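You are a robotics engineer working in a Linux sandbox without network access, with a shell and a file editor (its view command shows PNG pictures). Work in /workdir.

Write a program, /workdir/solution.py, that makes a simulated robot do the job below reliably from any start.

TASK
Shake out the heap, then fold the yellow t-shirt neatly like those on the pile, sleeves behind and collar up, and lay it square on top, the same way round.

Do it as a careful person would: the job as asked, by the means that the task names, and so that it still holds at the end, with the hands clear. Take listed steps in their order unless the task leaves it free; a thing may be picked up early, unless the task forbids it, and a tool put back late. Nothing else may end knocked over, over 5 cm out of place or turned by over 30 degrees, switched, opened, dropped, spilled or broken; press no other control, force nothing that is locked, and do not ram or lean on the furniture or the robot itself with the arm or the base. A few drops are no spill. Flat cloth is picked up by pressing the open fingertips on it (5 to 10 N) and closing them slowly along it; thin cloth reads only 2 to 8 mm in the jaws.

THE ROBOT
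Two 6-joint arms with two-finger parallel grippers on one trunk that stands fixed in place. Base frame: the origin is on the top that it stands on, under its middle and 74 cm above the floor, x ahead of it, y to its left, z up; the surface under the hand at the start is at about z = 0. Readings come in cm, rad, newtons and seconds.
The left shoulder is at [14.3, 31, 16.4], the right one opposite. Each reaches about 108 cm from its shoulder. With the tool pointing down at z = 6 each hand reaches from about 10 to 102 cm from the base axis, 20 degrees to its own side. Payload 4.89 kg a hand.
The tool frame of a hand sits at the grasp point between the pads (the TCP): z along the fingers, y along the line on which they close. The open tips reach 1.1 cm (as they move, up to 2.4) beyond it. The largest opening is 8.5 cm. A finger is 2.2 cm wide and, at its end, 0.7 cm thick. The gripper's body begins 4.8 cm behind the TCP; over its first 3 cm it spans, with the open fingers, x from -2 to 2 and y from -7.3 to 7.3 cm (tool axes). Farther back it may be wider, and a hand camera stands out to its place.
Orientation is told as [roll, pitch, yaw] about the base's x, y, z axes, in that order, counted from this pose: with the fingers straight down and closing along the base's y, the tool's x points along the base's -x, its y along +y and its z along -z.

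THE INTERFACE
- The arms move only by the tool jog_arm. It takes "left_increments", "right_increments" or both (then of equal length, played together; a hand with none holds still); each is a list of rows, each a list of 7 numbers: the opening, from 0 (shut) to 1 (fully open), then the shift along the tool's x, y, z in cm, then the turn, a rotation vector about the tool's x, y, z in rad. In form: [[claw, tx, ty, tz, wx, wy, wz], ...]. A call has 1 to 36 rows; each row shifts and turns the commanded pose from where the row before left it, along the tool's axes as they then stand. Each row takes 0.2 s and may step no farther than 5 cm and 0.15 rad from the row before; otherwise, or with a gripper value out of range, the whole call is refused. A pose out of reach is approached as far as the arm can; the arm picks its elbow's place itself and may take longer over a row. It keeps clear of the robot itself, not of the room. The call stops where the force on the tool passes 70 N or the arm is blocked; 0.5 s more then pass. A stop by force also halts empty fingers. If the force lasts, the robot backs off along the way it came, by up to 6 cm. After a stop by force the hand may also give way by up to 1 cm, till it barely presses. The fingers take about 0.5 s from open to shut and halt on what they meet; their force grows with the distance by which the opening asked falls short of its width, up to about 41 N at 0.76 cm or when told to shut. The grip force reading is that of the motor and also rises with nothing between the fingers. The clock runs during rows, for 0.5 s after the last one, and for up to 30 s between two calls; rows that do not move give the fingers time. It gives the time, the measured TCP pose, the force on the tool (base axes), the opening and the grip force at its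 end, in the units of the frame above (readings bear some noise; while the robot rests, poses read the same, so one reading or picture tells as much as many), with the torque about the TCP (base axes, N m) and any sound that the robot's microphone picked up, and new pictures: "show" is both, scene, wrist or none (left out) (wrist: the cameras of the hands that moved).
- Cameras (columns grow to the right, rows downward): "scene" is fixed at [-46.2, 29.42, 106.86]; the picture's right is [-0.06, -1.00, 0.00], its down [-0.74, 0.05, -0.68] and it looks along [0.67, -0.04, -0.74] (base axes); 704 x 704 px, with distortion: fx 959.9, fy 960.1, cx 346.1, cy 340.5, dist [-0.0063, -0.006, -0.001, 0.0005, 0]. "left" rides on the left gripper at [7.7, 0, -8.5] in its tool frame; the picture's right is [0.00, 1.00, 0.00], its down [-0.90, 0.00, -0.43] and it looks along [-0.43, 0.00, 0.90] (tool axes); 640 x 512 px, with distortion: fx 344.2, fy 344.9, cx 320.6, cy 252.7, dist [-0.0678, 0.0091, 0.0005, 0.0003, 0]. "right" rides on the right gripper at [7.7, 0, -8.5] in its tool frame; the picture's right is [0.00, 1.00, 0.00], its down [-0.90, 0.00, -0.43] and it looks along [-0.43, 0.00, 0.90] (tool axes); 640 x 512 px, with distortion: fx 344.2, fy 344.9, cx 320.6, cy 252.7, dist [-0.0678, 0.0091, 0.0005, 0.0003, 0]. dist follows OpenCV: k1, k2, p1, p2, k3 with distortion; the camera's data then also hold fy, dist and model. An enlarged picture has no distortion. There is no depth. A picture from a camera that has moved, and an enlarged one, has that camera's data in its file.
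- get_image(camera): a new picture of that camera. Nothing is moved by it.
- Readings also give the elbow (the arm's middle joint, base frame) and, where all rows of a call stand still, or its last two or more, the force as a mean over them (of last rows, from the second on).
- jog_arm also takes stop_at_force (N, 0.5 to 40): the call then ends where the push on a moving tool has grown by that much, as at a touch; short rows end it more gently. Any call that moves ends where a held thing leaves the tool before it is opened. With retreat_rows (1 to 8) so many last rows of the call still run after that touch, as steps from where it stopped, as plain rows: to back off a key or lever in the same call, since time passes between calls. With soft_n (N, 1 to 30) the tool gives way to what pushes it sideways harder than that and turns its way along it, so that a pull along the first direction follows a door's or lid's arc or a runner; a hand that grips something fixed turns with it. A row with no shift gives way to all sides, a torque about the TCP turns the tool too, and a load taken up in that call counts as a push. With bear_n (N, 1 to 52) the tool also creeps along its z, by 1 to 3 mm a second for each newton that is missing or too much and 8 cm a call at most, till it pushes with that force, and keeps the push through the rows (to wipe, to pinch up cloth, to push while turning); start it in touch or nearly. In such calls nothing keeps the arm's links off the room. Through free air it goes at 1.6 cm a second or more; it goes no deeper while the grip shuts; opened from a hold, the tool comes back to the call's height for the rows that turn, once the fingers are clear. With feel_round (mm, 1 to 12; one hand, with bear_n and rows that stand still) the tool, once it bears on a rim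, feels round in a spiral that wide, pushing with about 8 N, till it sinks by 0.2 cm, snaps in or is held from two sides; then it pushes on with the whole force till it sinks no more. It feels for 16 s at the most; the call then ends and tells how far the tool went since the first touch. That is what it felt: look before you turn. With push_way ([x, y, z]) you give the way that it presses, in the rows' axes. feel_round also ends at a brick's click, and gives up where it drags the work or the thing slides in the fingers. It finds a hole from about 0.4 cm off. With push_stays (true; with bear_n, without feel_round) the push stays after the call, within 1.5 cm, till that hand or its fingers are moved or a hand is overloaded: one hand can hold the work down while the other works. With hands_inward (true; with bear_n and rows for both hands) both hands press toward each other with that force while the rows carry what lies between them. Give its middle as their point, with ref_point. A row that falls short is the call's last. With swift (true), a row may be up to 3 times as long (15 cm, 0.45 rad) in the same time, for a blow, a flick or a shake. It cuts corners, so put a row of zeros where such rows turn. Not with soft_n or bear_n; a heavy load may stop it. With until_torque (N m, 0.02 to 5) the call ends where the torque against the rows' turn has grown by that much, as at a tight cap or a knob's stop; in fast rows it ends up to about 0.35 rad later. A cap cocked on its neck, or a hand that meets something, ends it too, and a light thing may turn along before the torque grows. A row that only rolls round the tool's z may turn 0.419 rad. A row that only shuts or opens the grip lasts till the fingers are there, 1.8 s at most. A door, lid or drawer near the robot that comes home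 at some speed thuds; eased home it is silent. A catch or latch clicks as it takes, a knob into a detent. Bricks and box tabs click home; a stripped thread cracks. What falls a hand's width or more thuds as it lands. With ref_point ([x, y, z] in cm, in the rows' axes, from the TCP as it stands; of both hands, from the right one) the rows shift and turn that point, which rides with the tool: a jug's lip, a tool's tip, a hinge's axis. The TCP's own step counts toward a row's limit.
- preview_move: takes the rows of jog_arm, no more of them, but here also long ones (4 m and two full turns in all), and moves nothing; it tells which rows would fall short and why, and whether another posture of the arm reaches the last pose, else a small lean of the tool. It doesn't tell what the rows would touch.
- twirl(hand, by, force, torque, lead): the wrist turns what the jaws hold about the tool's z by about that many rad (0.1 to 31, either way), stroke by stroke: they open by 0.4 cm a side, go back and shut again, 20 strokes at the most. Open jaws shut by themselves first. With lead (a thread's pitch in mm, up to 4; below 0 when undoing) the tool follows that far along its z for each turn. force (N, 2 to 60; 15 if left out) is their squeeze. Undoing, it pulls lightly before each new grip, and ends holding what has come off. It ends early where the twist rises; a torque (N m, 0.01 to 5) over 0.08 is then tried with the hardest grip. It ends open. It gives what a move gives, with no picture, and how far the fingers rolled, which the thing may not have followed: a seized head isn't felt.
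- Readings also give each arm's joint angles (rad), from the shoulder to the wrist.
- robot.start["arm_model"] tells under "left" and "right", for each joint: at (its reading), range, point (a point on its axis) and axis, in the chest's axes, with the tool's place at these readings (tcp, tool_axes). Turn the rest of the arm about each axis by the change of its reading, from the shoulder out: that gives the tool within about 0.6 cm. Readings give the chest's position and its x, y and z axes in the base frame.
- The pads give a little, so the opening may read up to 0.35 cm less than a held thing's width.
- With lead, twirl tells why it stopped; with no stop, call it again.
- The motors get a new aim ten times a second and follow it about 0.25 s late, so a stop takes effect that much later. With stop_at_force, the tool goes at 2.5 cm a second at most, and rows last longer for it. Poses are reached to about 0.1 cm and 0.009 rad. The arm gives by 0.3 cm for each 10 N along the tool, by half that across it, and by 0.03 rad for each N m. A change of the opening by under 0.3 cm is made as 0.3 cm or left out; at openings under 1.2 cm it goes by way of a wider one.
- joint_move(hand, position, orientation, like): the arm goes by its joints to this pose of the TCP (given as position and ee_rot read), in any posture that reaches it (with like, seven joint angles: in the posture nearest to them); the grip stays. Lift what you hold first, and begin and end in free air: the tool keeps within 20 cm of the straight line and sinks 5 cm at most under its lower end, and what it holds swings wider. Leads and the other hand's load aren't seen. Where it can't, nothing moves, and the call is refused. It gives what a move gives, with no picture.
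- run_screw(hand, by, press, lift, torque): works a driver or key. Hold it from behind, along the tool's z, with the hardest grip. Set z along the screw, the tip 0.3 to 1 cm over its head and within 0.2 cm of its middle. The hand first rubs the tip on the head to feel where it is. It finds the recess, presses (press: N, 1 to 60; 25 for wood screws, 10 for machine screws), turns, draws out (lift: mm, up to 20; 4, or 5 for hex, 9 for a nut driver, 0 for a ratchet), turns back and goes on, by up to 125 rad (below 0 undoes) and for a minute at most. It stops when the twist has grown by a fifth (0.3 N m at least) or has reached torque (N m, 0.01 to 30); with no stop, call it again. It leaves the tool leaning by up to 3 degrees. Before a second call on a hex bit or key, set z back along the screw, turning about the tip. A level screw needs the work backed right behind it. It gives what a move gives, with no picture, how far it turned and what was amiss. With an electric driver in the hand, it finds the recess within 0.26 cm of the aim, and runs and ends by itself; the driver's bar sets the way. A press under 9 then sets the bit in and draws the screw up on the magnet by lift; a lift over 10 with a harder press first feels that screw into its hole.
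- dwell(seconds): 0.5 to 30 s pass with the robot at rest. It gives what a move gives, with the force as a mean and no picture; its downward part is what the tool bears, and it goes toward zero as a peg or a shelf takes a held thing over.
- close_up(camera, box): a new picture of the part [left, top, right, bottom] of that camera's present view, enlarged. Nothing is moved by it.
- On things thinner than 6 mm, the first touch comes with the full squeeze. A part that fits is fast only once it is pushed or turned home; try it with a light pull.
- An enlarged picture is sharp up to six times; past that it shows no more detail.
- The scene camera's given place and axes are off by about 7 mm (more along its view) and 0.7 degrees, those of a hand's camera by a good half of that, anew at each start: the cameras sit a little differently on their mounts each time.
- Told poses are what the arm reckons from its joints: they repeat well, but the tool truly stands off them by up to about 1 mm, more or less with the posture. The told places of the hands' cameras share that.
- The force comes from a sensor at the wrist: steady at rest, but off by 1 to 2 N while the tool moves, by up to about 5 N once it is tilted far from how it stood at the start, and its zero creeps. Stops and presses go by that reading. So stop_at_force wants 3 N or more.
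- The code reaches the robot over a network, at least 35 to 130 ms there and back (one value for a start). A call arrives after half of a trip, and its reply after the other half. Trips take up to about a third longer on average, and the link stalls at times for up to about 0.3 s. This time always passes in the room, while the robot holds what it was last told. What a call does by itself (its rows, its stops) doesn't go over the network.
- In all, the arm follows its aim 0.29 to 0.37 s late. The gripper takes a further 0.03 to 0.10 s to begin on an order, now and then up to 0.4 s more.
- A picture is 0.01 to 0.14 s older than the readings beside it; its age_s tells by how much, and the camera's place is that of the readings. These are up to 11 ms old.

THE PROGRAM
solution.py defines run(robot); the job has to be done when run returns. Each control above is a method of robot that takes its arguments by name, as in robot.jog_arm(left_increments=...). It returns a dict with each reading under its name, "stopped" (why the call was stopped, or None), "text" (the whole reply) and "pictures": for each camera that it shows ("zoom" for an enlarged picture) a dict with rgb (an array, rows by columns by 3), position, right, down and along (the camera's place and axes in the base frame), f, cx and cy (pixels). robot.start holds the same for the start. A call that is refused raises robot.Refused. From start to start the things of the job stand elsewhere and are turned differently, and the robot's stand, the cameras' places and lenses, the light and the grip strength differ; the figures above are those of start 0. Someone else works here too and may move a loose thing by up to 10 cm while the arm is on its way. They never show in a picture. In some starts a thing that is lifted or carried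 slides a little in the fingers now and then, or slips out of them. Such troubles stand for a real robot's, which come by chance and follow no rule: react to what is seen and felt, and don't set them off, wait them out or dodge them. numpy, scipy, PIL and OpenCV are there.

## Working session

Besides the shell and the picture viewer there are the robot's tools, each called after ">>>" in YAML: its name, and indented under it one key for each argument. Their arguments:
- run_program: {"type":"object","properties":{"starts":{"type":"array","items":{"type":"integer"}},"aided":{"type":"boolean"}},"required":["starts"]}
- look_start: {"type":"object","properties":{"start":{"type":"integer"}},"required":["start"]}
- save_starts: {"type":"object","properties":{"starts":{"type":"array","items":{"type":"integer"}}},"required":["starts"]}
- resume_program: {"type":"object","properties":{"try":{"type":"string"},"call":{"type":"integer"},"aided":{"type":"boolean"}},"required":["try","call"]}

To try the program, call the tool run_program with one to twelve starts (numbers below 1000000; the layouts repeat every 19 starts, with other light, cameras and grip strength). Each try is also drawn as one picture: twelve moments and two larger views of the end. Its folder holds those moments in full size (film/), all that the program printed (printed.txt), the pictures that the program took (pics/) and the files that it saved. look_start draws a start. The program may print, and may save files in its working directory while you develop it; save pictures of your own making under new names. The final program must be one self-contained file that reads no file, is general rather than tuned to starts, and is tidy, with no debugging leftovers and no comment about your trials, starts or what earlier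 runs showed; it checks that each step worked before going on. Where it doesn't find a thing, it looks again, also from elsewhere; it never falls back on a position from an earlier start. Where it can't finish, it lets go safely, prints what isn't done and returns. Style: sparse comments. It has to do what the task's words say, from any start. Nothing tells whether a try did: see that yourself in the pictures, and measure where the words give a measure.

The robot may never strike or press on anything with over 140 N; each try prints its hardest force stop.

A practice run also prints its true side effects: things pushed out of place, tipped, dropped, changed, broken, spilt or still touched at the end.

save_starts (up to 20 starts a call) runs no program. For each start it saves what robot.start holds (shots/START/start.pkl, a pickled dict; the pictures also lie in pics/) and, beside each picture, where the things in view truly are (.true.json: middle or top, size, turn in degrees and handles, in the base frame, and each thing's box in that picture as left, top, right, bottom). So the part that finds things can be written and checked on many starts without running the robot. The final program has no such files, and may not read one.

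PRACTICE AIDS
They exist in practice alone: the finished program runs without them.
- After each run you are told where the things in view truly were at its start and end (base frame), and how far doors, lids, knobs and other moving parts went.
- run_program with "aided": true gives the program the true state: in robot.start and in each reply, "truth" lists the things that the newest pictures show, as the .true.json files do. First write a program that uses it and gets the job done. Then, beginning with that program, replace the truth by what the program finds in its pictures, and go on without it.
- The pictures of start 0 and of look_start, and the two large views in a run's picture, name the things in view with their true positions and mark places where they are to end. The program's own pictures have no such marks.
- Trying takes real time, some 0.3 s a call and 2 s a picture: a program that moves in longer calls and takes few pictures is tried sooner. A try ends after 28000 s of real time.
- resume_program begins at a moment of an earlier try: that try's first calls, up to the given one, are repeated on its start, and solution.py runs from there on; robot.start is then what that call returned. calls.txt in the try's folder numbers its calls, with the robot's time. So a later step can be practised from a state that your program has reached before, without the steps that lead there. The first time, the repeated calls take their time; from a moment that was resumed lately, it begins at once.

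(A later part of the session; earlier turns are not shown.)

>>> run_program:
  starts: [19,22,24,28,31,33,35,37]
  aided: true

```text
start 19: the program ran to its end; ended at 252 s after 102 calls; force stops 0; side effects: none; picture: runs/022_start19/film.png
truly, at the start (base frame, cm): yellow t-shirt middle [27.6, 47.9, 3.5], its own corners (two of the hem, then the upper outer ends) [[19.7, 49.9, 0.2], [27.5, 50.3, 0.1], [27.3, 37.9, 0.1], [23.0, 56.2, 0.3]], the middle of its top edge [35.7, 41.1, 0.2], 17% lying open; folded blue t-shirt middle [22.9, -15.4, 5.2], turned -59.0 degrees; folded red t-shirt middle [23.5, -15.9, 3.1], turned -58.0 degrees; folded grey t-shirt middle [23.7, -15.1, 1.0], turned -61.0 degrees
truly, at the end (base frame, cm): yellow t-shirt middle [22.1, -15.0, 6.9], its own corners (two of the hem, then the upper outer ends) [[28.7, 0.8, 0.2], [37.0, -20.4, 0.2], [23.9, -20.4, 6.7], [20.6, -2.9, 7.2]], the middle of its top edge [33.2, -12.9, 6.8], 34% lying open; folded blue t-shirt middle [22.8, -15.5, 5.2], turned -60.0 degrees; folded red t-shirt middle [23.5, -15.9, 3.1], turned -58.0 degrees; folded grey t-shirt middle [23.7, -15.1, 1.0], turned -61.0 degrees
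0.5, -0.5, 2.1] w0.32
  tight 0.9 (1.0, 'left', 'joint/reach', 0)
  v09_look area 1053
    truth H [[61.3, 43.9, 0.2], [60.5, 25.3, 2.4]] S [[31.4, 24.1, 2.6], [26.4, 41.2, 0.1]] N [18.6, 26.0, 0.2] open 0.62 top 4.4
    side -1 edge [5.5 8.  9.2] hem 43.2
    choose: room 1.7 cost 3.7
    left [23.6 44.7] [-0. 30. 18.] [34. 14. 31.]
    right [56.6 41.9] [ -0. -27.  18.] [ 40. -33.  -3.]
[1893|187] pinched l[24.0, 42.8, 2.8] F[-0.1, 0.8, 10.4] w0.32 r[56.4, 40.0, 2.8] F[1.9, 2.5, 10.0] w0.4
[1941|189] carried l[24.1, 29.3, 4.8] F[0.0, -0.5, 0.8] w0.32 r[55.1, 27.4, 3.3] F[1.7, -0.6, 1.5] w0.36
  v10_look area 703
    truth H [[60.9, 26.9, 2.6], [60.2, 23.0, 1.8]] S [[31.3, 24.0, 2.6], [25.9, 35.5, 1.3]] N [18.5, 25.8, 0.2] open 0.42 top 5.2
    side 1 edge [ 7.   9.4 10.9] hem 43.2
    choose: room 0.8 cost 8.6
    choose: room 1.2 cost 6.2
  tight 0.7 (0.7, 'arms', 'palm-palm', 2)
[2154|214] pinched l[57.7, 31.0, 2.9] F[-1.5, 1.6, 11.0] w0.25 r[58.2, 22.4, 2.9] F[0.3, -0.1, 10.3] w0.72
  tight -0.1 (-0.1, 'arms', 'palm-palm', 0)
[2200|218] carried l[24.4, 33.2, 6.1] F[-0.8, -0.9, 1.2] w0.25 r[24.7, 22.3, 5.9] F[0.6, 1.0, 1.0] w0.25
  v11_look area 348
    truth H [[23.5, 26.3, 5.1], [24.5, 24.1, 3.7]] S [[29.9, 23.4, 2.2], [25.6, 35.3, 1.2]] N [18.5, 25.7, 0.2] open 0.22 top 6.6
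    packet a [-0.  20.3] b [-10.1   9.7] hem-nose [np.float64(23.5), np.float64(22.2)] inset 2.6011313983625968
    choose: room 11.5 cost 0.0
  v12_pile area 456
    truth H [[23.5, 26.3, 5.1], [24.5, 24.1, 3.7]] S [[29.9, 23.4, 2.2], [25.6, 35.3, 1.2]] N [18.5, 25.7, 0.2] open 0.22 top 6.6
pile [ 23.  -15.4] 30.9 [24.2 21.6  5.9]
    choose: room 2.1 cost 1.2
    place [array([-12., -14., -58.]), array([ 18.,  -3., 120.])]
[2296|233] pinched l[34.2, 33.8, 3.5] F[0.5, 0.4, 9.2] w0.22 r[36.0, 19.3, 3.3] F[1.4, -1.9, 8.4] w0.61
    truth H [[27.1, 1.9, 0.3], [38.9, -17.6, 2.3]] S [[38.0, -11.4, 16.6], [31.3, 3.4, 10.7]] N [40.4, -7.4, 5.5] open 0.11 top 28.0 box [[26.4, 3.4, 8.7], [39.6, -19.6, 13.9], [42.7, -13.5, 9.9], [37.7, 4.3, 6.8]]
[2411|243] carried l[10.9, -13.8, 11.4] F[0.0, -0.3, 0.8] w0.22 r[18.8, -26.5, 11.4] F[0.0, 0.6, 0.2] w0.58
    choose: room 9.5 cost 0.0
  v13_end area 527
    truth H [[28.7, 0.8, 0.2], [37.0, -20.4, 0.2]] S [[23.9, -20.4, 6.7], [20.6, -2.9, 7.2]] N [33.2, -12.9, 6.8] open 0.34 top 10.0
    truth blue [22.8, -15.5, 5.2] 30.0
    edges off (rear, right / front, left) [[-0.3, -0.5], [0.6, 1.4]] fill 0.89
The yellow shirt lies folded on the pile.

start 22: the program ran to its end; ended at 385 s after 161 calls; force stops 0; side effects: none; picture: runs/022_start22/film.png
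truly, at the start (base frame, cm): yellow t-shirt middle [29.4, 35.9, 3.5], its own corners (two of the hem, then the upper outer ends) [[21.8, 33.0, 0.2], [28.1, 37.8, 0.1], [34.9, 27.5, 0.1], [20.9, 40.1, 0.3]], the middle of its top edge [40.0, 34.8, 0.2], 17% lying open; folded blue t-shirt middle [28.7, -20.3, 5.2], turned -113.0 degrees; folded red t-shirt middle [28.6, -21.0, 3.1], turned -112.0 degrees; folded grey t-shirt middle [29.3, -20.5, 1.0], turned -115.0 degrees
truly, at the end (base frame, cm): yellow t-shirt middle [28.1, -20.5, 7.4], its own corners (two of the hem, then the upper outer ends) [[42.0, -14.8, 4.5], [31.7, -33.3, 6.6], [27.4, -30.9, 7.8], [37.4, -13.6, 8.3]], the middle of its top edge [39.9, -25.9, 5.9], 33% lying open; folded blue t-shirt middle [28.6, -20.3, 5.2], turned -113.0 degrees; folded red t-shirt middle [28.6, -21.0, 3.1], turned -112.0 degrees; folded grey t-shirt middle [29.3, -20.5, 1.0], turned -115.0 degrees
e: room 1.2 cost 3.2
    left [21.9 39.8] [ 0. 30. -1.] [39. 24. 18.]
    right [58.  37.2] [  0. -27.  19.] [ 40. -33.  -1.]
[3025|314] pinched l[22.4, 37.8, 2.8] F[0.4, 1.6, 6.3] w0.39 r[57.5, 35.1, 2.8] F[-2.1, 2.9, 10.1] w0.36
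[3049|316] carried l[22.8, 24.5, 4.6] F[1.3, -0.1, -0.8] w0.39 r[56.8, 24.4, 3.4] F[-2.7, 1.9, -0.7] w0.36
  v15_look area 826
    truth H [[60.9, 25.5, 1.6], [60.9, 19.4, 1.8]] S [[27.1, 17.1, 3.1], [24.7, 29.8, 1.0]] N [16.8, 23.8, 0.2] open 0.47 top 3.8
    side 1 edge [6.6 8.7 9.6] hem 46.2
    choose: room 2.0 cost 4.8
    choose: room 1.8 cost 1.8
[3117|329] pinched l[58.6, 27.0, 3.2] F[-3.2, 0.8, 7.9] w0.27 r[59.4, 14.7, 2.9] F[-4.0, -1.1, 7.5] w0.09
[3177|336] pinched l[58.6, 27.0, 3.2] F[-2.8, 0.7, 7.8] w0.27 r[59.5, 15.1, 2.8] F[-4.0, -1.2, 8.0] w0.09
  tight 1.0 (1.0, 'arms', 'palm-palm', 0)
  tight 0.9 (0.9, 'arms', 'palm-palm', 0)
[3251|346] pinched l[58.6, 27.0, 3.2] F[-2.7, 1.1, 7.6] w0.27 r[59.6, 15.6, 2.7] F[-4.4, -1.9, 8.5] w0.24
  tight 1.0 (1.0, 'arms', 'palm-palm', 0)
[3287|350] carried l[24.2, 27.9, 6.4] F[1.0, -0.5, -0.7] w0.27 r[22.6, 14.9, 6.4] F[-1.2, -0.5, 0.0] w0.24
  v16_look area 400
    truth H [[22.5, 25.1, 4.2], [19.4, 19.7, 4.8]] S [[24.8, 17.1, 1.6], [24.7, 29.9, 0.9]] N [16.8, 23.8, 0.2] open 0.24 top 6.2
    packet a [ 0.2 22.6] b [-10.7   8.6] hem-nose [np.float64(24.0), np.float64(23.0)] inset 2.211031666221068
    choose: room 9.1 cost 0.0
  v17_pile area 440
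    truth H [[22.5, 25.1, 4.2], [19.4, 19.7, 4.8]] S [[24.8, 17.1, 1.6], [24.7, 29.9, 0.9]] N [16.8, 23.8, 0.2] open 0.24 top 6.2
pile [ 28.2 -20.6] -22.9 [23.7 21.3  5.4]
    choose: room 2.1 cost 1.2
    place [array([  10.,  -15., -114.]), array([17.,  7., 68.])]
[3416|368] pinched l[35.0, 28.8, 3.5] F[0.3, 0.5, 8.0] w0.33 r[36.0, 14.2, 3.4] F[0.6, -0.2, 9.0] w0.72
    truth H [[42.7, -13.4, 4.7], [36.9, -33.8, 5.0]] S [[38.4, -34.3, 10.7], [46.9, -16.2, 11.0]] N [45.2, -25.6, 2.4] open 0.11 top 27.5 box [[33.7, -31.6, 6.5], [40.9, -36.9, 12.0], [49.3, -18.1, 6.1], [43.4, -11.6, 4.0]]
[3514|378] carried l[21.8, -10.0, 10.7] F[-1.0, 0.1, -0.6] w0.33 r[16.8, -24.0, 11.0] F[1.3, -0.2, 0.6] w0.63
    choose: room 6.9 cost 0.0
  v18_end area 535
    truth H [[42.0, -14.8, 4.5], [31.7, -33.3, 6.6]] S [[27.4, -30.9, 7.8], [37.4, -13.6, 8.3]] N [39.9, -25.9, 5.9] open 0.33 top 10.0
    truth blue [28.6, -20.3, 5.2] -23.0
    edges off (rear, right / front, left) [[-0.7, -1.8], [1.3, 1.0]] fill 0.86
The yellow shirt lies folded on the pile.

start 24: the program ran to its end; ended at 268 s after 118 calls; force stops 0; side effects: none; picture: runs/022_start24/film.png
truly, at the start (base frame, cm): yellow t-shirt middle [28.8, 28.5, 3.5], its own corners (two of the hem, then the upper outer ends) [[20.7, 28.9, 0.2], [28.3, 30.8, 0.1], [30.5, 18.7, 0.1], [22.6, 35.7, 0.3]], the middle of its top edge [38.1, 23.4, 0.2], 17% lying open; folded blue t-shirt middle [20.5, -13.8, 5.2], turned -76.0 degrees; folded red t-shirt middle [21.1, -13.9, 3.1], turned -74.0 degrees; folded grey t-shirt middle [21.6, -13.1, 1.0], turned -77.0 degrees
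truly, at the end (base frame, cm): yellow t-shirt middle [38.2, 26.3, 0.8], its own corners (two of the hem, then the upper outer ends) [[61.1, 42.2, 1.1], [59.9, 11.1, 0.1], [32.5, 9.9, 0.1], [28.2, 44.6, 0.1]], the middle of its top edge [18.8, 24.9, 0.2], 78% lying open; folded blue t-shirt middle [20.5, -13.8, 5.2], turned -76.0 degrees; folded red t-shirt middle [21.1, -13.9, 3.1], turned -74.0 degrees; folded grey t-shirt middle [21.6, -13.1, 1.0], turned -77.0 degrees
0.4, 0.2] w0.36
  v12_look area 1418
    truth H [[61.1, 42.2, 1.1], [59.9, 11.1, 0.1]] S [[32.5, 9.9, 0.1], [28.2, 44.6, 0.1]] N [18.8, 24.9, 0.2] open 0.78 top 5.4
    neck fits [0.97, 0.82, 0.84]
    pairs [([[21.9, 45.5], [60.3, 10.5]], np.float64(52.0)), ([[60.8, 42.5], [26.3, 6.9]], np.float64(49.5)), ([[60.8, 42.5], [18.0, 19.5]], np.float64(48.5))]
    choose: room 1.8 cost 3.6
fell short 6.2 time_s: 250.9
left_position: [27.6, 38.86, 11.0]
left_ee_rot: [-0.011, 0.613, -0.841]
left_force: [2.1, 1.8, 2.2]
left_wrist_torque: [-0.29, 0.12, 0.17]
left_width: 4.24
left_finger_force: 0.0
left_joint angles: [-0.002, -0.239, 0.0, 2.423, 1.738, 2.007, -0.74]
left_elbow: [-4.01, 41.3, 57.7]
right_
fell short 4.7 time_s: 251.8
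left_position: [27.7, 38.87, 11.0]
left_ee_rot: [0.0, 0.613, -0.834]
left_force: [1.6, 1.4, 2.0]
left_wrist_torque: [-0.26, 0.08, 0.12]
left_width: 4.24
left_finger_force: 0.1
left_joint angles: [0.002, -0.237, 0.0, 2.423, 1.744, 2.011, -0.733]
left_elbow: [-4.01, 41.3, 57.7]
right_pos
fell short 5.8 time_s: 257.1
left_position: [27.72, 38.98, 10.95]
left_ee_rot: [-0.002, 0.611, -0.834]
left_force: [1.1, 1.3, 1.8]
left_wrist_torque: [-0.23, 0.01, 0.11]
left_width: 4.21
left_finger_force: 0.1
left_joint angles: [-0.003, -0.237, 0.0, 2.424, 1.747, 2.009, -0.738]
left_elbow: [-4.0, 41.31, 57.7]
rig
fell short 4.5 time_s: 258.0
left_position: [27.72, 38.97, 10.95]
left_ee_rot: [0.0, 0.611, -0.834]
left_force: [0.7, 0.8, 2.0]
left_wrist_torque: [-0.18, -0.03, 0.07]
left_width: 4.21
left_finger_force: 0.0
left_joint angles: [-0.002, -0.239, 0.0, 2.426, 1.747, 2.011, -0.737]
left_elbow: [-4.0, 41.31, 57.7]
right
fell short 5.8 time_s: 263.1
left_position: [27.72, 38.99, 11.06]
left_ee_rot: [0.0, 0.609, -0.833]
left_force: [1.8, 1.3, 1.5]
left_wrist_torque: [-0.2, 0.11, 0.16]
left_width: 4.24
left_finger_force: 0.0
left_joint angles: [-0.003, -0.241, 0.0, 2.424, 1.745, 2.011, -0.738]
left_elbow: [-4.11, 41.3, 57.71]
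right_
fell short 4.4 time_s: 264.0
left_position: [27.72, 38.99, 11.06]
left_ee_rot: [0.002, 0.609, -0.833]
left_force: [2.1, 1.2, 1.6]
left_wrist_torque: [-0.22, 0.16, 0.18]
left_width: 4.24
left_finger_force: 0.1
left_joint angles: [-0.003, -0.241, 0.0, 2.424, 1.745, 2.011, -0.738]
left_elbow: [-4.11, 41.3, 57.71]
rig
Trying again: an arm was held up
[2460|268] trouble l[35.0, 31.3, 23.4] F[-0.1, 1.4, 0.4] w8.53 r[44.9, -5.5, 24.3] F[0.6, -0.5, -0.8] w4.29
Not done: the shirt is not folded on the pile, because an arm was held up

start 28: the program ran to its end; ended at 215 s after 90 calls; force stops 0; side effects: none; picture: runs/022_start28/film.png
truly, at the start (base frame, cm): yellow t-shirt middle [26.6, 27.2, 3.5], its own corners (two of the hem, then the upper outer ends) [[19.3, 30.6, 0.2], [27.0, 29.5, 0.1], [24.4, 17.5, 0.1], [23.7, 36.3, 0.3]], the middle of its top edge [33.2, 18.9, 0.2], 17% lying open
truly, at the end (base frame, cm): yellow t-shirt middle [12.6, -19.2, 7.5], its own corners (two of the hem, then the upper outer ends) [[27.0, -14.5, 6.6], [26.8, -23.4, 7.1], [10.6, -29.5, 8.0], [15.8, -11.2, 7.4]], the middle of its top edge [23.6, -19.6, 7.0], 27% lying open; folded blue t-shirt middle [14.5, -20.3, 5.2], turned -95.0 degrees; folded red t-shirt middle [14.6, -21.3, 3.1], turned -93.0 degrees; folded grey t-shirt middle [15.2, -20.9, 1.0], turned -96.0 degrees
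, -0.1, -0.3] w0.29 r[55.8, 18.4, 3.1] F[0.3, 0.2, 0.8] w0.23
  v08_look area 1156
    truth H [[61.5, 35.9, 0.2], [61.2, 20.6, 1.8]] S [[27.4, 10.7, 2.1], [23.2, 32.6, 0.3]] N [15.7, 18.8, 0.2] open 0.66 top 3.5
    side -1 edge [6.5 8.1 8.4] hem 47.2
    choose: room 1.1 cost 3.3
    left [21.3 37.4] [-0. 30.  0.] [39. 24. 18.]
    right [56.3 34.3] [ -0. -21.  20.] [ 38. -28.   4.]
[1528|150] pinched l[21.7, 35.4, 2.8] F[0.5, 0.3, 10.0] w0.31 r[56.2, 32.3, 2.8] F[1.9, 1.1, 9.6] w0.36
[1573|153] carried l[22.4, 18.8, 4.5] F[0.0, -0.3, -0.9] w0.31 r[55.4, 17.9, 3.5] F[1.9, -2.5, 0.6] w0.31
  v09_look area 718
    truth H [[60.6, 17.4, 3.8], [61.4, 19.7, 1.2]] S [[27.3, 10.7, 2.0], [23.0, 25.3, 1.2]] N [15.5, 18.9, 0.2] open 0.42 top 3.8
    side 1 edge [5.9 8.4 8.7] hem 47.3
    choose: room 1.2 cost 7.7
    choose: room 1.4 cost 2.9
[1765|174] pinched l[57.1, 22.4, 2.7] F[-1.8, 0.3, 15.3] w0.39 r[58.2, 13.8, 2.6] F[0.7, -3.9, 10.7] w0.44
  tight 0.1 (0.1, 'arms', 'palm-palm', 0)
[1867|178] carried l[24.1, 24.1, 6.2] F[1.6, -1.4, -0.9] w0.39 r[23.4, 13.3, 6.4] F[0.9, -1.3, 0.3] w0.39
  v10_look area 304
    truth H [[24.3, 17.6, 7.2], [25.9, 19.6, 5.0]] S [[27.2, 10.6, 1.6], [23.3, 25.6, 1.1]] N [15.8, 19.1, 0.2] open 0.19 top 7.2
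    packet a [ 0.7 19.7] b [-7.8  8.6] hem-nose [np.float64(26.3), np.float64(27.3)] inset 3.4642886808283535
    choose: room 4.4 cost 0.0
  v11_pile area 440
    truth H [[24.3, 17.6, 7.2], [25.9, 19.6, 5.0]] S [[27.2, 10.6, 1.6], [23.3, 25.6, 1.1]] N [15.8, 19.1, 0.2] open 0.19 top 7.2
pile [ 14.3 -20.3] -4.4 [23.8 21.4  5.9]
    choose: room 2.4 cost 2.3
    place [array([-18.,  -1., -94.]), array([-49.,  12.,  80.])]
[2050|195] pinched l[31.3, 26.2, 3.4] F[2.8, 0.1, 9.8] w0.75 r[31.6, 11.9, 3.3] F[2.1, -0.8, 8.2] w0.83
    truth H [[29.9, -17.3, 2.0], [28.9, -25.1, 2.8]] S [[29.3, -30.6, 19.2], [30.3, -13.8, 13.9]] N [31.3, -21.6, 6.6] open 0.07 top 28.8 box [[25.5, -29.6, 6.0], [31.2, -29.6, 12.8], [32.3, -12.7, 13.3], [27.4, -12.5, 7.9]]
[2193|206] carried l[5.8, -12.0, 11.4] F[1.0, -1.8, -0.5] w0.73 r[2.2, -25.8, 10.6] F[1.8, 0.6, 0.3] w0.81
    choose: room 3.6 cost 1.0
  v12_end area 454
    truth H [[27.0, -14.5, 6.6], [26.8, -23.4, 7.1]] S [[10.6, -29.5, 8.0], [15.8, -11.2, 7.4]] N [23.6, -19.6, 7.0] open 0.27 top 10.0 box [[2.9, -9.6, 7.9], [2.3, -27.9, 8.3], [25.8, -29.7, 7.1], [26.1, -9.3, 6.4]]
    edges off (rear, right / front, left) [[-0.9, 1.1], [0.2, 0.7]] fill 0.87
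The yellow shirt lies folded on the pile.

start 31: the program ran to its end; ended at 250 s after 104 calls; force stops 0; side effects: none; picture: runs/022_start31/film.png
truly, at the start (base frame, cm): yellow t-shirt middle [26.9, 17.0, 3.5], its own corners (two of the hem, then the upper outer ends) [[19.0, 18.5, 0.2], [26.8, 19.3, 0.1], [27.2, 7.0, 0.1], [21.9, 25.0, 0.3]], the middle of its top edge [35.3, 10.5, 0.2], 17% lying open; folded blue t-shirt middle [29.8, -22.2, 5.2], turned -59.0 degrees; folded red t-shirt middle [30.4, -22.7, 3.1], turned -58.0 degrees; folded grey t-shirt middle [30.6, -21.9, 1.0], turned -60.0 degrees
truly, at the end (base frame, cm): yellow t-shirt middle [36.8, 20.1, 1.0], its own corners (two of the hem, then the upper outer ends) [[59.1, 15.9, 2.2], [61.0, 14.4, 2.2], [25.2, 15.1, 1.5], [22.2, 24.8, 2.3]], the middle of its top edge [16.2, 23.5, 0.2], 46% lying open; folded blue t-shirt middle [29.8, -22.2, 5.2], turned -59.0 degrees; folded red t-shirt middle [30.4, -22.7, 3.1], turned -58.0 degrees; folded grey t-shirt middle [30.6, -21.9, 1.0], turned -60.0 degrees
0, -1.5] w0.33 r[57.2, 4.4, 3.6] F[-1.3, 0.6, 1.9] w0.29
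  v09_look area 1541
    truth H [[60.5, 34.7, 0.2], [60.8, 2.5, 0.2]] S [[28.4, 2.9, 0.3], [22.7, 38.2, 1.3]] N [16.5, 20.8, 0.2] open 0.86 top 3.3
    neck fits [0.39, 0.68, 0.74]
    flat? sides 0.43 hem [44.5 46. ] sleeves -22.3 20.4 [15.1 20.1] -3.4
    choose: room 1.1 cost 3.2
    left [22.1  1.1] [ 0.  0. -3.] [ 0.  0. -3.]
    right [56.6  2.4] [  0. -27.  17.] [-33. -11.  28.]
[1979|186] pinched l[22.2, 3.0, 2.6] F[-0.5, -2.9, 8.1] w0.33 r[56.1, 4.4, 2.8] F[-1.6, -1.3, 7.8] w0.29
[2015|189] carried l[23.0, 17.7, 4.5] F[0.7, -0.9, 0.2] w0.33 r[56.4, 14.8, 3.4] F[-0.6, 1.6, 1.0] w0.29
  v10_look area 1132
    truth H [[60.5, 34.7, 0.2], [61.2, 14.7, 2.1]] S [[26.0, 13.8, 1.5], [22.7, 38.2, 1.3]] N [16.5, 20.8, 0.2] open 0.65 top 3.7
    side -1 edge [7.9 8.6 9.4] hem 46.4
    choose: room 1.3 cost 3.4
    left [25.8 37.2] [ 0. 15. -4.] [36. 12.  5.]
    right [56.6 33.7] [  0. -27.  16.] [ 40. -33.  -5.]
[2081|202] pinched l[26.0, 35.2, 3.1] F[-1.6, 0.9, 9.1] w0.33 r[56.0, 31.5, 2.8] F[-0.2, 2.5, 9.7] w0.36
[2116|204] carried l[25.2, 20.8, 4.8] F[1.3, 0.0, 3.4] w0.29 r[54.6, 18.4, 3.6] F[-1.1, 0.7, 4.0] w0.36
  v11_look area 784
    truth H [[59.4, 16.4, 2.1], [61.2, 14.5, 2.1]] S [[26.1, 13.3, 1.5], [21.6, 23.5, 3.2]] N [16.4, 20.7, 0.2] open 0.46 top 4.0
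    side 1 edge [ 6.2  9.7 11.1] hem 46.5
    choose: room 1.6 cost 1.2
[2242|223] pinched l[20.6, 27.8, 2.9] F[-2.4, 1.1, 9.4] w0.72 r[38.0, -22.0, 37.9] F[0.0, 0.4, 0.0] w4.28
[2278|226] carried l[20.8, 24.2, 4.6] F[0.3, -0.4, 2.6] w0.48 r[38.0, -22.0, 37.9] F[0.0, 0.1, 0.1] w4.28
  v12_look area 798
    truth H [[59.2, 15.9, 2.2], [61.1, 14.5, 2.2]] S [[25.2, 14.7, 1.5], [21.6, 25.0, 1.9]] N [16.1, 22.9, 0.2] open 0.47 top 3.9
    side 1 edge [ 6.2 10.3 12.8] hem 46.4
    choose: room 4.7 cost 1.2
[2389|244] pinched l[24.6, 29.1, 2.9] F[-0.5, 1.3, 8.4] w0.75 r[38.1, -22.0, 38.0] F[-0.2, -0.1, -0.2] w4.28
[2421|246] carried l[24.8, 24.0, 4.6] F[0.2, 0.1, 3.6] w0.48 r[38.1, -22.0, 38.0] F[-0.2, 0.0, -0.2] w4.28
  v13_look area 792
    truth H [[59.1, 15.9, 2.2], [61.0, 14.4, 2.2]] S [[25.2, 15.1, 1.5], [22.2, 24.8, 2.3]] N [16.2, 23.5, 0.2] open 0.46 top 3.8
    side 1 edge [ 6.3 10.5 12.8] hem 46.3
Trying again: a side did not fold over neatly
[2441|250] trouble l[42.1, 17.6, 49.9] F[-0.9, -0.9, 0.5] w8.52 r[38.0, -22.0, 38.1] F[-0.1, -0.1, -0.3] w4.28
Not done: the shirt is not folded on the pile, because a side did not fold over neatly

start 33: the program ran to its end; ended at 201 s after 91 calls; force stops 0; side effects: none; picture: runs/022_start33/film.png
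truly, at the start (base frame, cm): yellow t-shirt middle [30.5, 26.7, 3.5], its own corners (two of the hem, then the upper outer ends) [[22.4, 27.7, 0.2], [30.2, 29.0, 0.1], [31.4, 16.7, 0.1], [24.9, 34.4, 0.3]], the middle of its top edge [39.3, 20.8, 0.2], 17% lying open
truly, at the end (base frame, cm): yellow t-shirt middle [13.2, -19.8, 7.6], its own corners (two of the hem, then the upper outer ends) [[25.7, -16.2, 6.8], [24.3, -24.9, 7.7], [14.9, -27.2, 8.2], [17.5, -14.5, 7.1]], the middle of its top edge [25.7, -19.2, 6.9], 27% lying open; folded blue t-shirt middle [14.9, -19.7, 5.2], turned -96.0 degrees; folded red t-shirt middle [15.0, -20.8, 3.1], turned -95.0 degrees; folded grey t-shirt middle [15.6, -20.4, 1.0], turned -97.0 degrees
, -0.2] w0.36 r[56.2, 17.2, 3.0] F[-0.5, 0.1, 1.2] w0.33
  tight 0.9 (0.9, 'right', 'rail', 'box', 5)
  v08_look area 1167
    truth H [[61.5, 35.9, 0.7], [60.7, 18.8, 2.3]] S [[26.8, 13.7, 1.2], [25.2, 34.9, 0.1]] N [16.2, 19.7, 0.2] open 0.66 top 4.0
    side -1 edge [5.3 8.5 8.9] hem 47.7
    choose: room 1.1 cost 3.2
    left [22.4 38.5] [ 0. 30. -1.] [39. 24. 17.]
    right [57.  34.4] [  0. -21.  19.] [ 38. -28.   2.]
[1462|144] pinched l[22.8, 36.5, 2.7] F[0.6, -1.2, 10.0] w0.36 r[56.6, 32.4, 2.8] F[1.0, 2.1, 9.2] w0.33
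[1500|147] carried l[23.0, 19.6, 4.6] F[0.1, -1.7, -1.4] w0.36 r[55.8, 19.9, 3.5] F[-0.6, 0.9, -0.6] w0.33
  v09_look area 764
    truth H [[60.9, 21.0, 2.0], [61.0, 16.9, 1.7]] S [[26.8, 13.6, 1.2], [23.8, 23.4, 1.8]] N [16.1, 19.6, 0.2] open 0.44 top 4.0
    side 1 edge [7.3 8.8 9.1] hem 47.6
    choose: room 2.1 cost 5.9
    choose: room 1.8 cost 2.4
[1647|166] pinched l[57.4, 24.2, 2.8] F[1.6, 0.7, 10.9] w0.4 r[58.7, 14.1, 2.8] F[-2.6, -1.1, 10.6] w0.43
[1691|170] carried l[25.0, 25.2, 6.4] F[1.2, -3.0, -0.5] w0.4 r[24.2, 13.5, 6.3] F[0.0, 0.6, -1.2] w0.43
  v10_look area 352
    truth H [[26.6, 20.0, 6.6], [25.7, 17.6, 6.2]] S [[26.6, 13.5, 0.9], [23.6, 23.5, 1.7]] N [16.0, 19.5, 0.2] open 0.22 top 7.0
    packet a [ 0.4 22.2] b [-8.4  8.7] hem-nose [np.float64(25.1), np.float64(24.6)] inset 3.5723961751479933
    choose: room 4.6 cost 0.0
  v11_pile area 436
    truth H [[26.6, 20.0, 6.6], [25.7, 17.6, 6.2]] S [[26.6, 13.5, 0.9], [23.6, 23.5, 1.7]] N [16.0, 19.5, 0.2] open 0.22 top 7.0
pile [ 14.6 -20.4] -5.7 [23.6 21.2  5.7]
    choose: room 2.5 cost 2.3
    place [array([-18.,  -2., -95.]), array([-49.,  11.,  79.])]
[1852|184] pinched l[33.3, 26.6, 3.5] F[1.7, -0.2, 9.0] w0.69 r[35.0, 12.2, 3.4] F[1.6, -0.6, 9.3] w0.73
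    truth H [[28.5, -17.8, 3.4], [27.7, -25.1, 5.7]] S [[29.7, -28.2, 15.9], [30.2, -17.0, 12.5]] N [32.0, -21.6, 4.3] open 0.07 top 28.4 box [[23.1, -29.6, 6.6], [30.3, -30.7, 22.6], [31.7, -12.5, 22.3], [26.2, -13.8, 9.8]]
[2038|194] carried l[6.4, -12.3, 11.2] F[1.3, -2.4, 1.0] w0.63 r[2.4, -26.1, 10.3] F[-0.2, 0.9, 0.1] w0.69
    choose: room 3.9 cost 1.0
  v12_end area 453
    truth H [[25.7, -16.2, 6.8], [24.3, -24.9, 7.7]] S [[14.9, -27.2, 8.2], [17.5, -14.5, 7.1]] N [25.7, -19.2, 6.9] open 0.27 top 9.8 box [[1.8, -28.4, 7.9], [23.4, -29.9, 8.1], [24.8, -10.3, 8.1], [3.2, -10.0, 8.9]]
    edges off (rear, right / front, left) [[-0.1, 1.0], [0.5, 0.3]] fill 0.91
The yellow shirt lies folded on the pile.

start 35: the program ran to its end; ended at 281 s after 99 calls; force stops 0; side effects: none; picture: runs/022_start35/film.png
truly, at the start (base frame, cm): yellow t-shirt middle [30.7, 36.9, 3.5], its own corners (two of the hem, then the upper outer ends) [[22.7, 38.3, 0.2], [30.5, 39.2, 0.1], [31.2, 26.9, 0.1], [25.5, 44.9, 0.3]], the middle of its top edge [39.3, 30.7, 0.2], 17% lying open; folded blue t-shirt middle [21.5, -21.6, 5.2], turned -94.0 degrees; folded red t-shirt middle [21.7, -22.5, 3.1], turned -93.0 degrees; folded grey t-shirt middle [22.3, -22.1, 1.0], turned -96.0 degrees
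truly, at the end (base frame, cm): yellow t-shirt middle [19.1, -22.3, 7.7], its own corners (two of the hem, then the upper outer ends) [[31.7, -18.2, 6.9], [30.3, -27.6, 6.6], [18.8, -32.9, 5.4], [24.7, -14.7, 8.0]], the middle of its top edge [31.2, -24.3, 6.5], 25% lying open; folded blue t-shirt middle [21.5, -21.6, 5.2], turned -94.0 degrees; folded red t-shirt middle [21.7, -22.5, 3.1], turned -93.0 degrees; folded grey t-shirt middle [22.3, -22.1, 1.0], turned -96.0 degrees
-2.]
[1616|164] pinched l[21.5, 35.1, 2.8] F[-0.1, 2.9, 7.6] w0.28 r[56.5, 32.0, 2.7] F[-0.6, 0.4, 9.1] w0.28
[1648|166] carried l[21.8, 19.5, 4.7] F[0.3, 0.2, 0.4] w0.28 r[55.5, 17.6, 3.4] F[-2.5, -3.1, 2.3] w0.28
  v09_look area 751
    truth H [[60.6, 16.5, 3.1], [61.4, 20.2, 0.9]] S [[23.9, 10.0, 1.9], [24.0, 26.5, 1.6]] N [15.2, 18.4, 0.2] open 0.44 top 3.1
    side 1 edge [6.9 8.5 9. ] hem 48.4
    choose: room 2.1 cost 6.1
    choose: room 1.8 cost 2.4
[2074|188] pinched l[57.6, 23.0, 2.8] F[-1.1, 2.1, 12.9] w0.32 r[58.5, 13.4, 2.8] F[-2.2, -2.1, 9.5] w0.12
  tight 0.5 (0.5, 'arms', 'palm-palm', 0)
  tight 0.8 (0.8, 'arms', 'palm-palm', 0)
[2287|210] pinched l[57.6, 23.0, 2.8] F[-1.0, 2.4, 13.3] w0.32 r[58.3, 13.8, 2.8] F[-2.6, -2.3, 9.6] w0.0
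  tight 0.1 (0.1, 'arms', 'palm-palm', 0)
  tight 0.1 (0.1, 'arms', 'palm-palm', 0)
[2611|241] pinched l[57.6, 23.0, 2.8] F[-0.8, 1.8, 13.4] w0.32 r[58.6, 14.5, 2.8] F[-2.3, 0.7, 14.6] w0.32
  tight 0.3 (0.3, 'arms', 'palm-palm', 0)
[2651|245] carried l[25.3, 24.3, 6.2] F[0.1, 2.0, 1.1] w0.32 r[24.1, 13.0, 6.2] F[-0.9, -0.5, 0.5] w0.32
  v10_look area 345
    truth H [[26.8, 18.6, 5.4], [26.4, 18.5, 3.4]] S [[24.5, 9.7, 1.3], [24.6, 26.3, 1.3]] N [16.1, 18.3, 0.3] open 0.21 top 6.7
    packet a [ 1.5 22.6] b [-8.3  8.5] hem-nose [np.float64(25.0), np.float64(25.6)] inset 3.6923465140661023
    choose: room 5.4 cost 0.0
  v11_pile area 434
    truth H [[26.8, 18.6, 5.4], [26.4, 18.5, 3.4]] S [[24.5, 9.7, 1.3], [24.6, 26.3, 1.3]] N [16.1, 18.3, 0.3] open 0.21 top 6.7
pile [ 21.  -21.5] -3.6 [23.6 21.1  6.2]
    choose: room 1.9 cost 2.7
    place [array([ -4., -35., -92.]), array([27., 23., 92.])]
[2804|263] pinched l[33.9, 26.0, 3.4] F[0.2, 1.9, 8.6] w0.53 r[33.6, 11.5, 3.5] F[0.8, -2.0, 8.7] w0.76
    truth H [[35.6, -18.4, 4.0], [34.4, -27.0, 4.4]] S [[34.2, -33.5, 16.5], [37.5, -15.1, 12.6]] N [39.8, -23.8, 5.0] open 0.09 top 28.8 box [[30.6, -28.8, 10.9], [35.0, -34.2, 17.6], [40.4, -15.8, 6.2], [33.2, -13.9, 7.0]]
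[2905|273] carried l[12.1, -12.2, 11.4] F[-0.3, 2.1, -0.1] w0.53 r[11.9, -27.1, 11.4] F[2.2, 2.2, 1.4] w0.71
    choose: room 3.4 cost 0.3
  v12_end area 421
    truth H [[31.7, -18.2, 6.9], [30.3, -27.6, 6.6]] S [[18.8, -32.9, 5.4], [24.7, -14.7, 8.0]] N [31.2, -24.3, 6.5] open 0.25 top 10.6 box [[8.4, -29.2, 9.4], [30.4, -31.5, 7.9], [31.2, -13.7, 7.0], [10.4, -12.2, 8.8]]
    edges off (rear, right / front, left) [[-1.1, -0.8], [-0.7, -1.8]] fill 0.87
The yellow shirt lies folded on the pile.

start 37: the program ran to its end; ended at 243 s after 109 calls; force stops 0; side effects: none; picture: runs/022_start37/film.png
truly, at the start (base frame, cm): yellow t-shirt middle [22.3, 16.6, 3.5], its own corners (two of the hem, then the upper outer ends) [[15.1, 20.2, 0.2], [22.8, 18.8, 0.1], [19.8, 6.9, 0.1], [19.7, 25.7, 0.3]], the middle of its top edge [28.6, 8.1, 0.2], 17% lying open; folded blue t-shirt middle [25.6, -21.0, 5.2], turned -66.0 degrees; folded red t-shirt middle [26.2, -21.5, 3.1], turned -65.0 degrees; folded grey t-shirt middle [26.5, -20.8, 1.0], turned -68.0 degrees
truly, at the end (base frame, cm): yellow t-shirt middle [39.0, 21.6, 0.6], its own corners (two of the hem, then the upper outer ends) [[59.7, 34.5, 0.2], [58.8, 7.7, 0.1], [30.1, 4.3, 0.1], [28.6, 36.2, 0.1]], the middle of its top edge [19.3, 21.0, 0.4], 79% lying open; folded blue t-shirt middle [25.6, -21.0, 5.2], turned -66.0 degrees; folded red t-shirt middle [26.2, -21.5, 3.1], turned -65.0 degrees; folded grey t-shirt middle [26.5, -20.8, 1.0], turned -68.0 degrees
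[55.9, 1.8, 3.6] F[0.9, 0.6, -1.5] w2.59
  v09_look area 1444
    truth H [[60.4, 35.7, 0.2], [60.7, 3.6, 1.1]] S [[31.8, 5.5, 0.1], [28.6, 36.4, 0.1]] N [18.6, 22.1, 0.3] open 0.81 top 3.6
    neck fits [0.28, 0.84, 0.86]
    choose: room 1.9 cost 2.2
[1796|176] pinched l[57.5, 33.0, 2.8] F[-2.8, 0.6, 17.5] w0.43 r[57.3, 6.6, 2.8] F[2.6, -0.9, 10.8] w0.36
[1954|186] carried l[56.5, 34.2, 3.5] F[1.1, -0.9, -2.5] w0.43 r[56.6, 5.8, 3.5] F[0.8, 1.5, -1.6] w0.36
stopped: stopped in row 6 (left hand): the arm was blocked; the commanded pose is now the measured one
stopped: stopped in row 2 (left hand): the arm was blocked (forearm on something outside); the commanded pose is now the measured one
Trying again: an arm was held up
[1982|189] trouble l[56.6, 36.5, 4.2] F[1.3, -0.1, -1.9] w2.52 r[56.6, 1.9, 3.6] F[0.8, 0.5, -1.3] w2.56
  v10_look area 1496
    truth H [[60.0, 35.3, 0.2], [62.1, 5.6, 1.2]] S [[29.2, 6.6, 0.1], [29.2, 38.4, 0.1]] N [18.1, 24.3, 0.4] open 0.84 top 4.2
    neck fits [0.29, 1.12, 0.85]
    choose: room 2.7 cost 2.0
[2027|200] pinched l[56.4, 33.4, 2.7] F[2.1, 2.2, 8.8] w0.36 r[57.5, 7.7, 2.7] F[1.6, -2.0, 9.9] w0.29
[2123|209] carried l[56.0, 34.2, 3.6] F[1.7, -2.3, -1.9] w0.36 r[56.0, 5.8, 3.6] F[0.5, 2.6, -1.3] w0.29
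stopped: stopped in row 6 (left hand): the arm was blocked (forearm on something outside); the commanded pose is now the measured one
stopped: stopped in row 4 (left hand): the arm was blocked; the commanded pose is now the measured one
Trying again: an arm was held up
[2156|213] trouble l[56.0, 37.8, 3.8] F[0.8, -0.9, -1.9] w2.56 r[55.8, 2.0, 3.8] F[1.3, 1.2, -1.3] w2.59
  v11_look area 1426
    truth H [[59.9, 35.3, 0.2], [61.8, 7.5, 0.8]] S [[30.9, 6.2, 0.1], [30.1, 37.4, 0.1]] N [19.3, 23.4, 0.3] open 0.8 top 3.8
    neck fits [0.3, 1.2, 0.69]
    choose: room 2.6 cost 2.0
[2245|228] pinched l[56.4, 33.8, 2.8] F[2.1, 0.6, 7.5] w0.47 r[57.6, 9.0, 2.9] F[1.4, -2.7, 10.3] w0.29
[2328|238] carried l[55.9, 34.3, 3.5] F[1.4, -2.3, -0.9] w0.47 r[56.2, 5.9, 3.6] F[0.1, 3.6, -0.2] w0.29
stopped: stopped in row 6 (left hand): the arm was blocked; the commanded pose is now the measured one
stopped: stopped in row 3 (left hand): the arm was blocked (forearm on something outside); the commanded pose is now the measured one
Trying again: an arm was held up
[2357|241] trouble l[56.0, 36.8, 4.3] F[1.3, 0.0, -1.7] w2.56 r[55.9, 1.7, 3.6] F[0.7, 0.8, -1.6] w2.56
Not done: the shirt is not folded on the pile, because an arm was held up
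```

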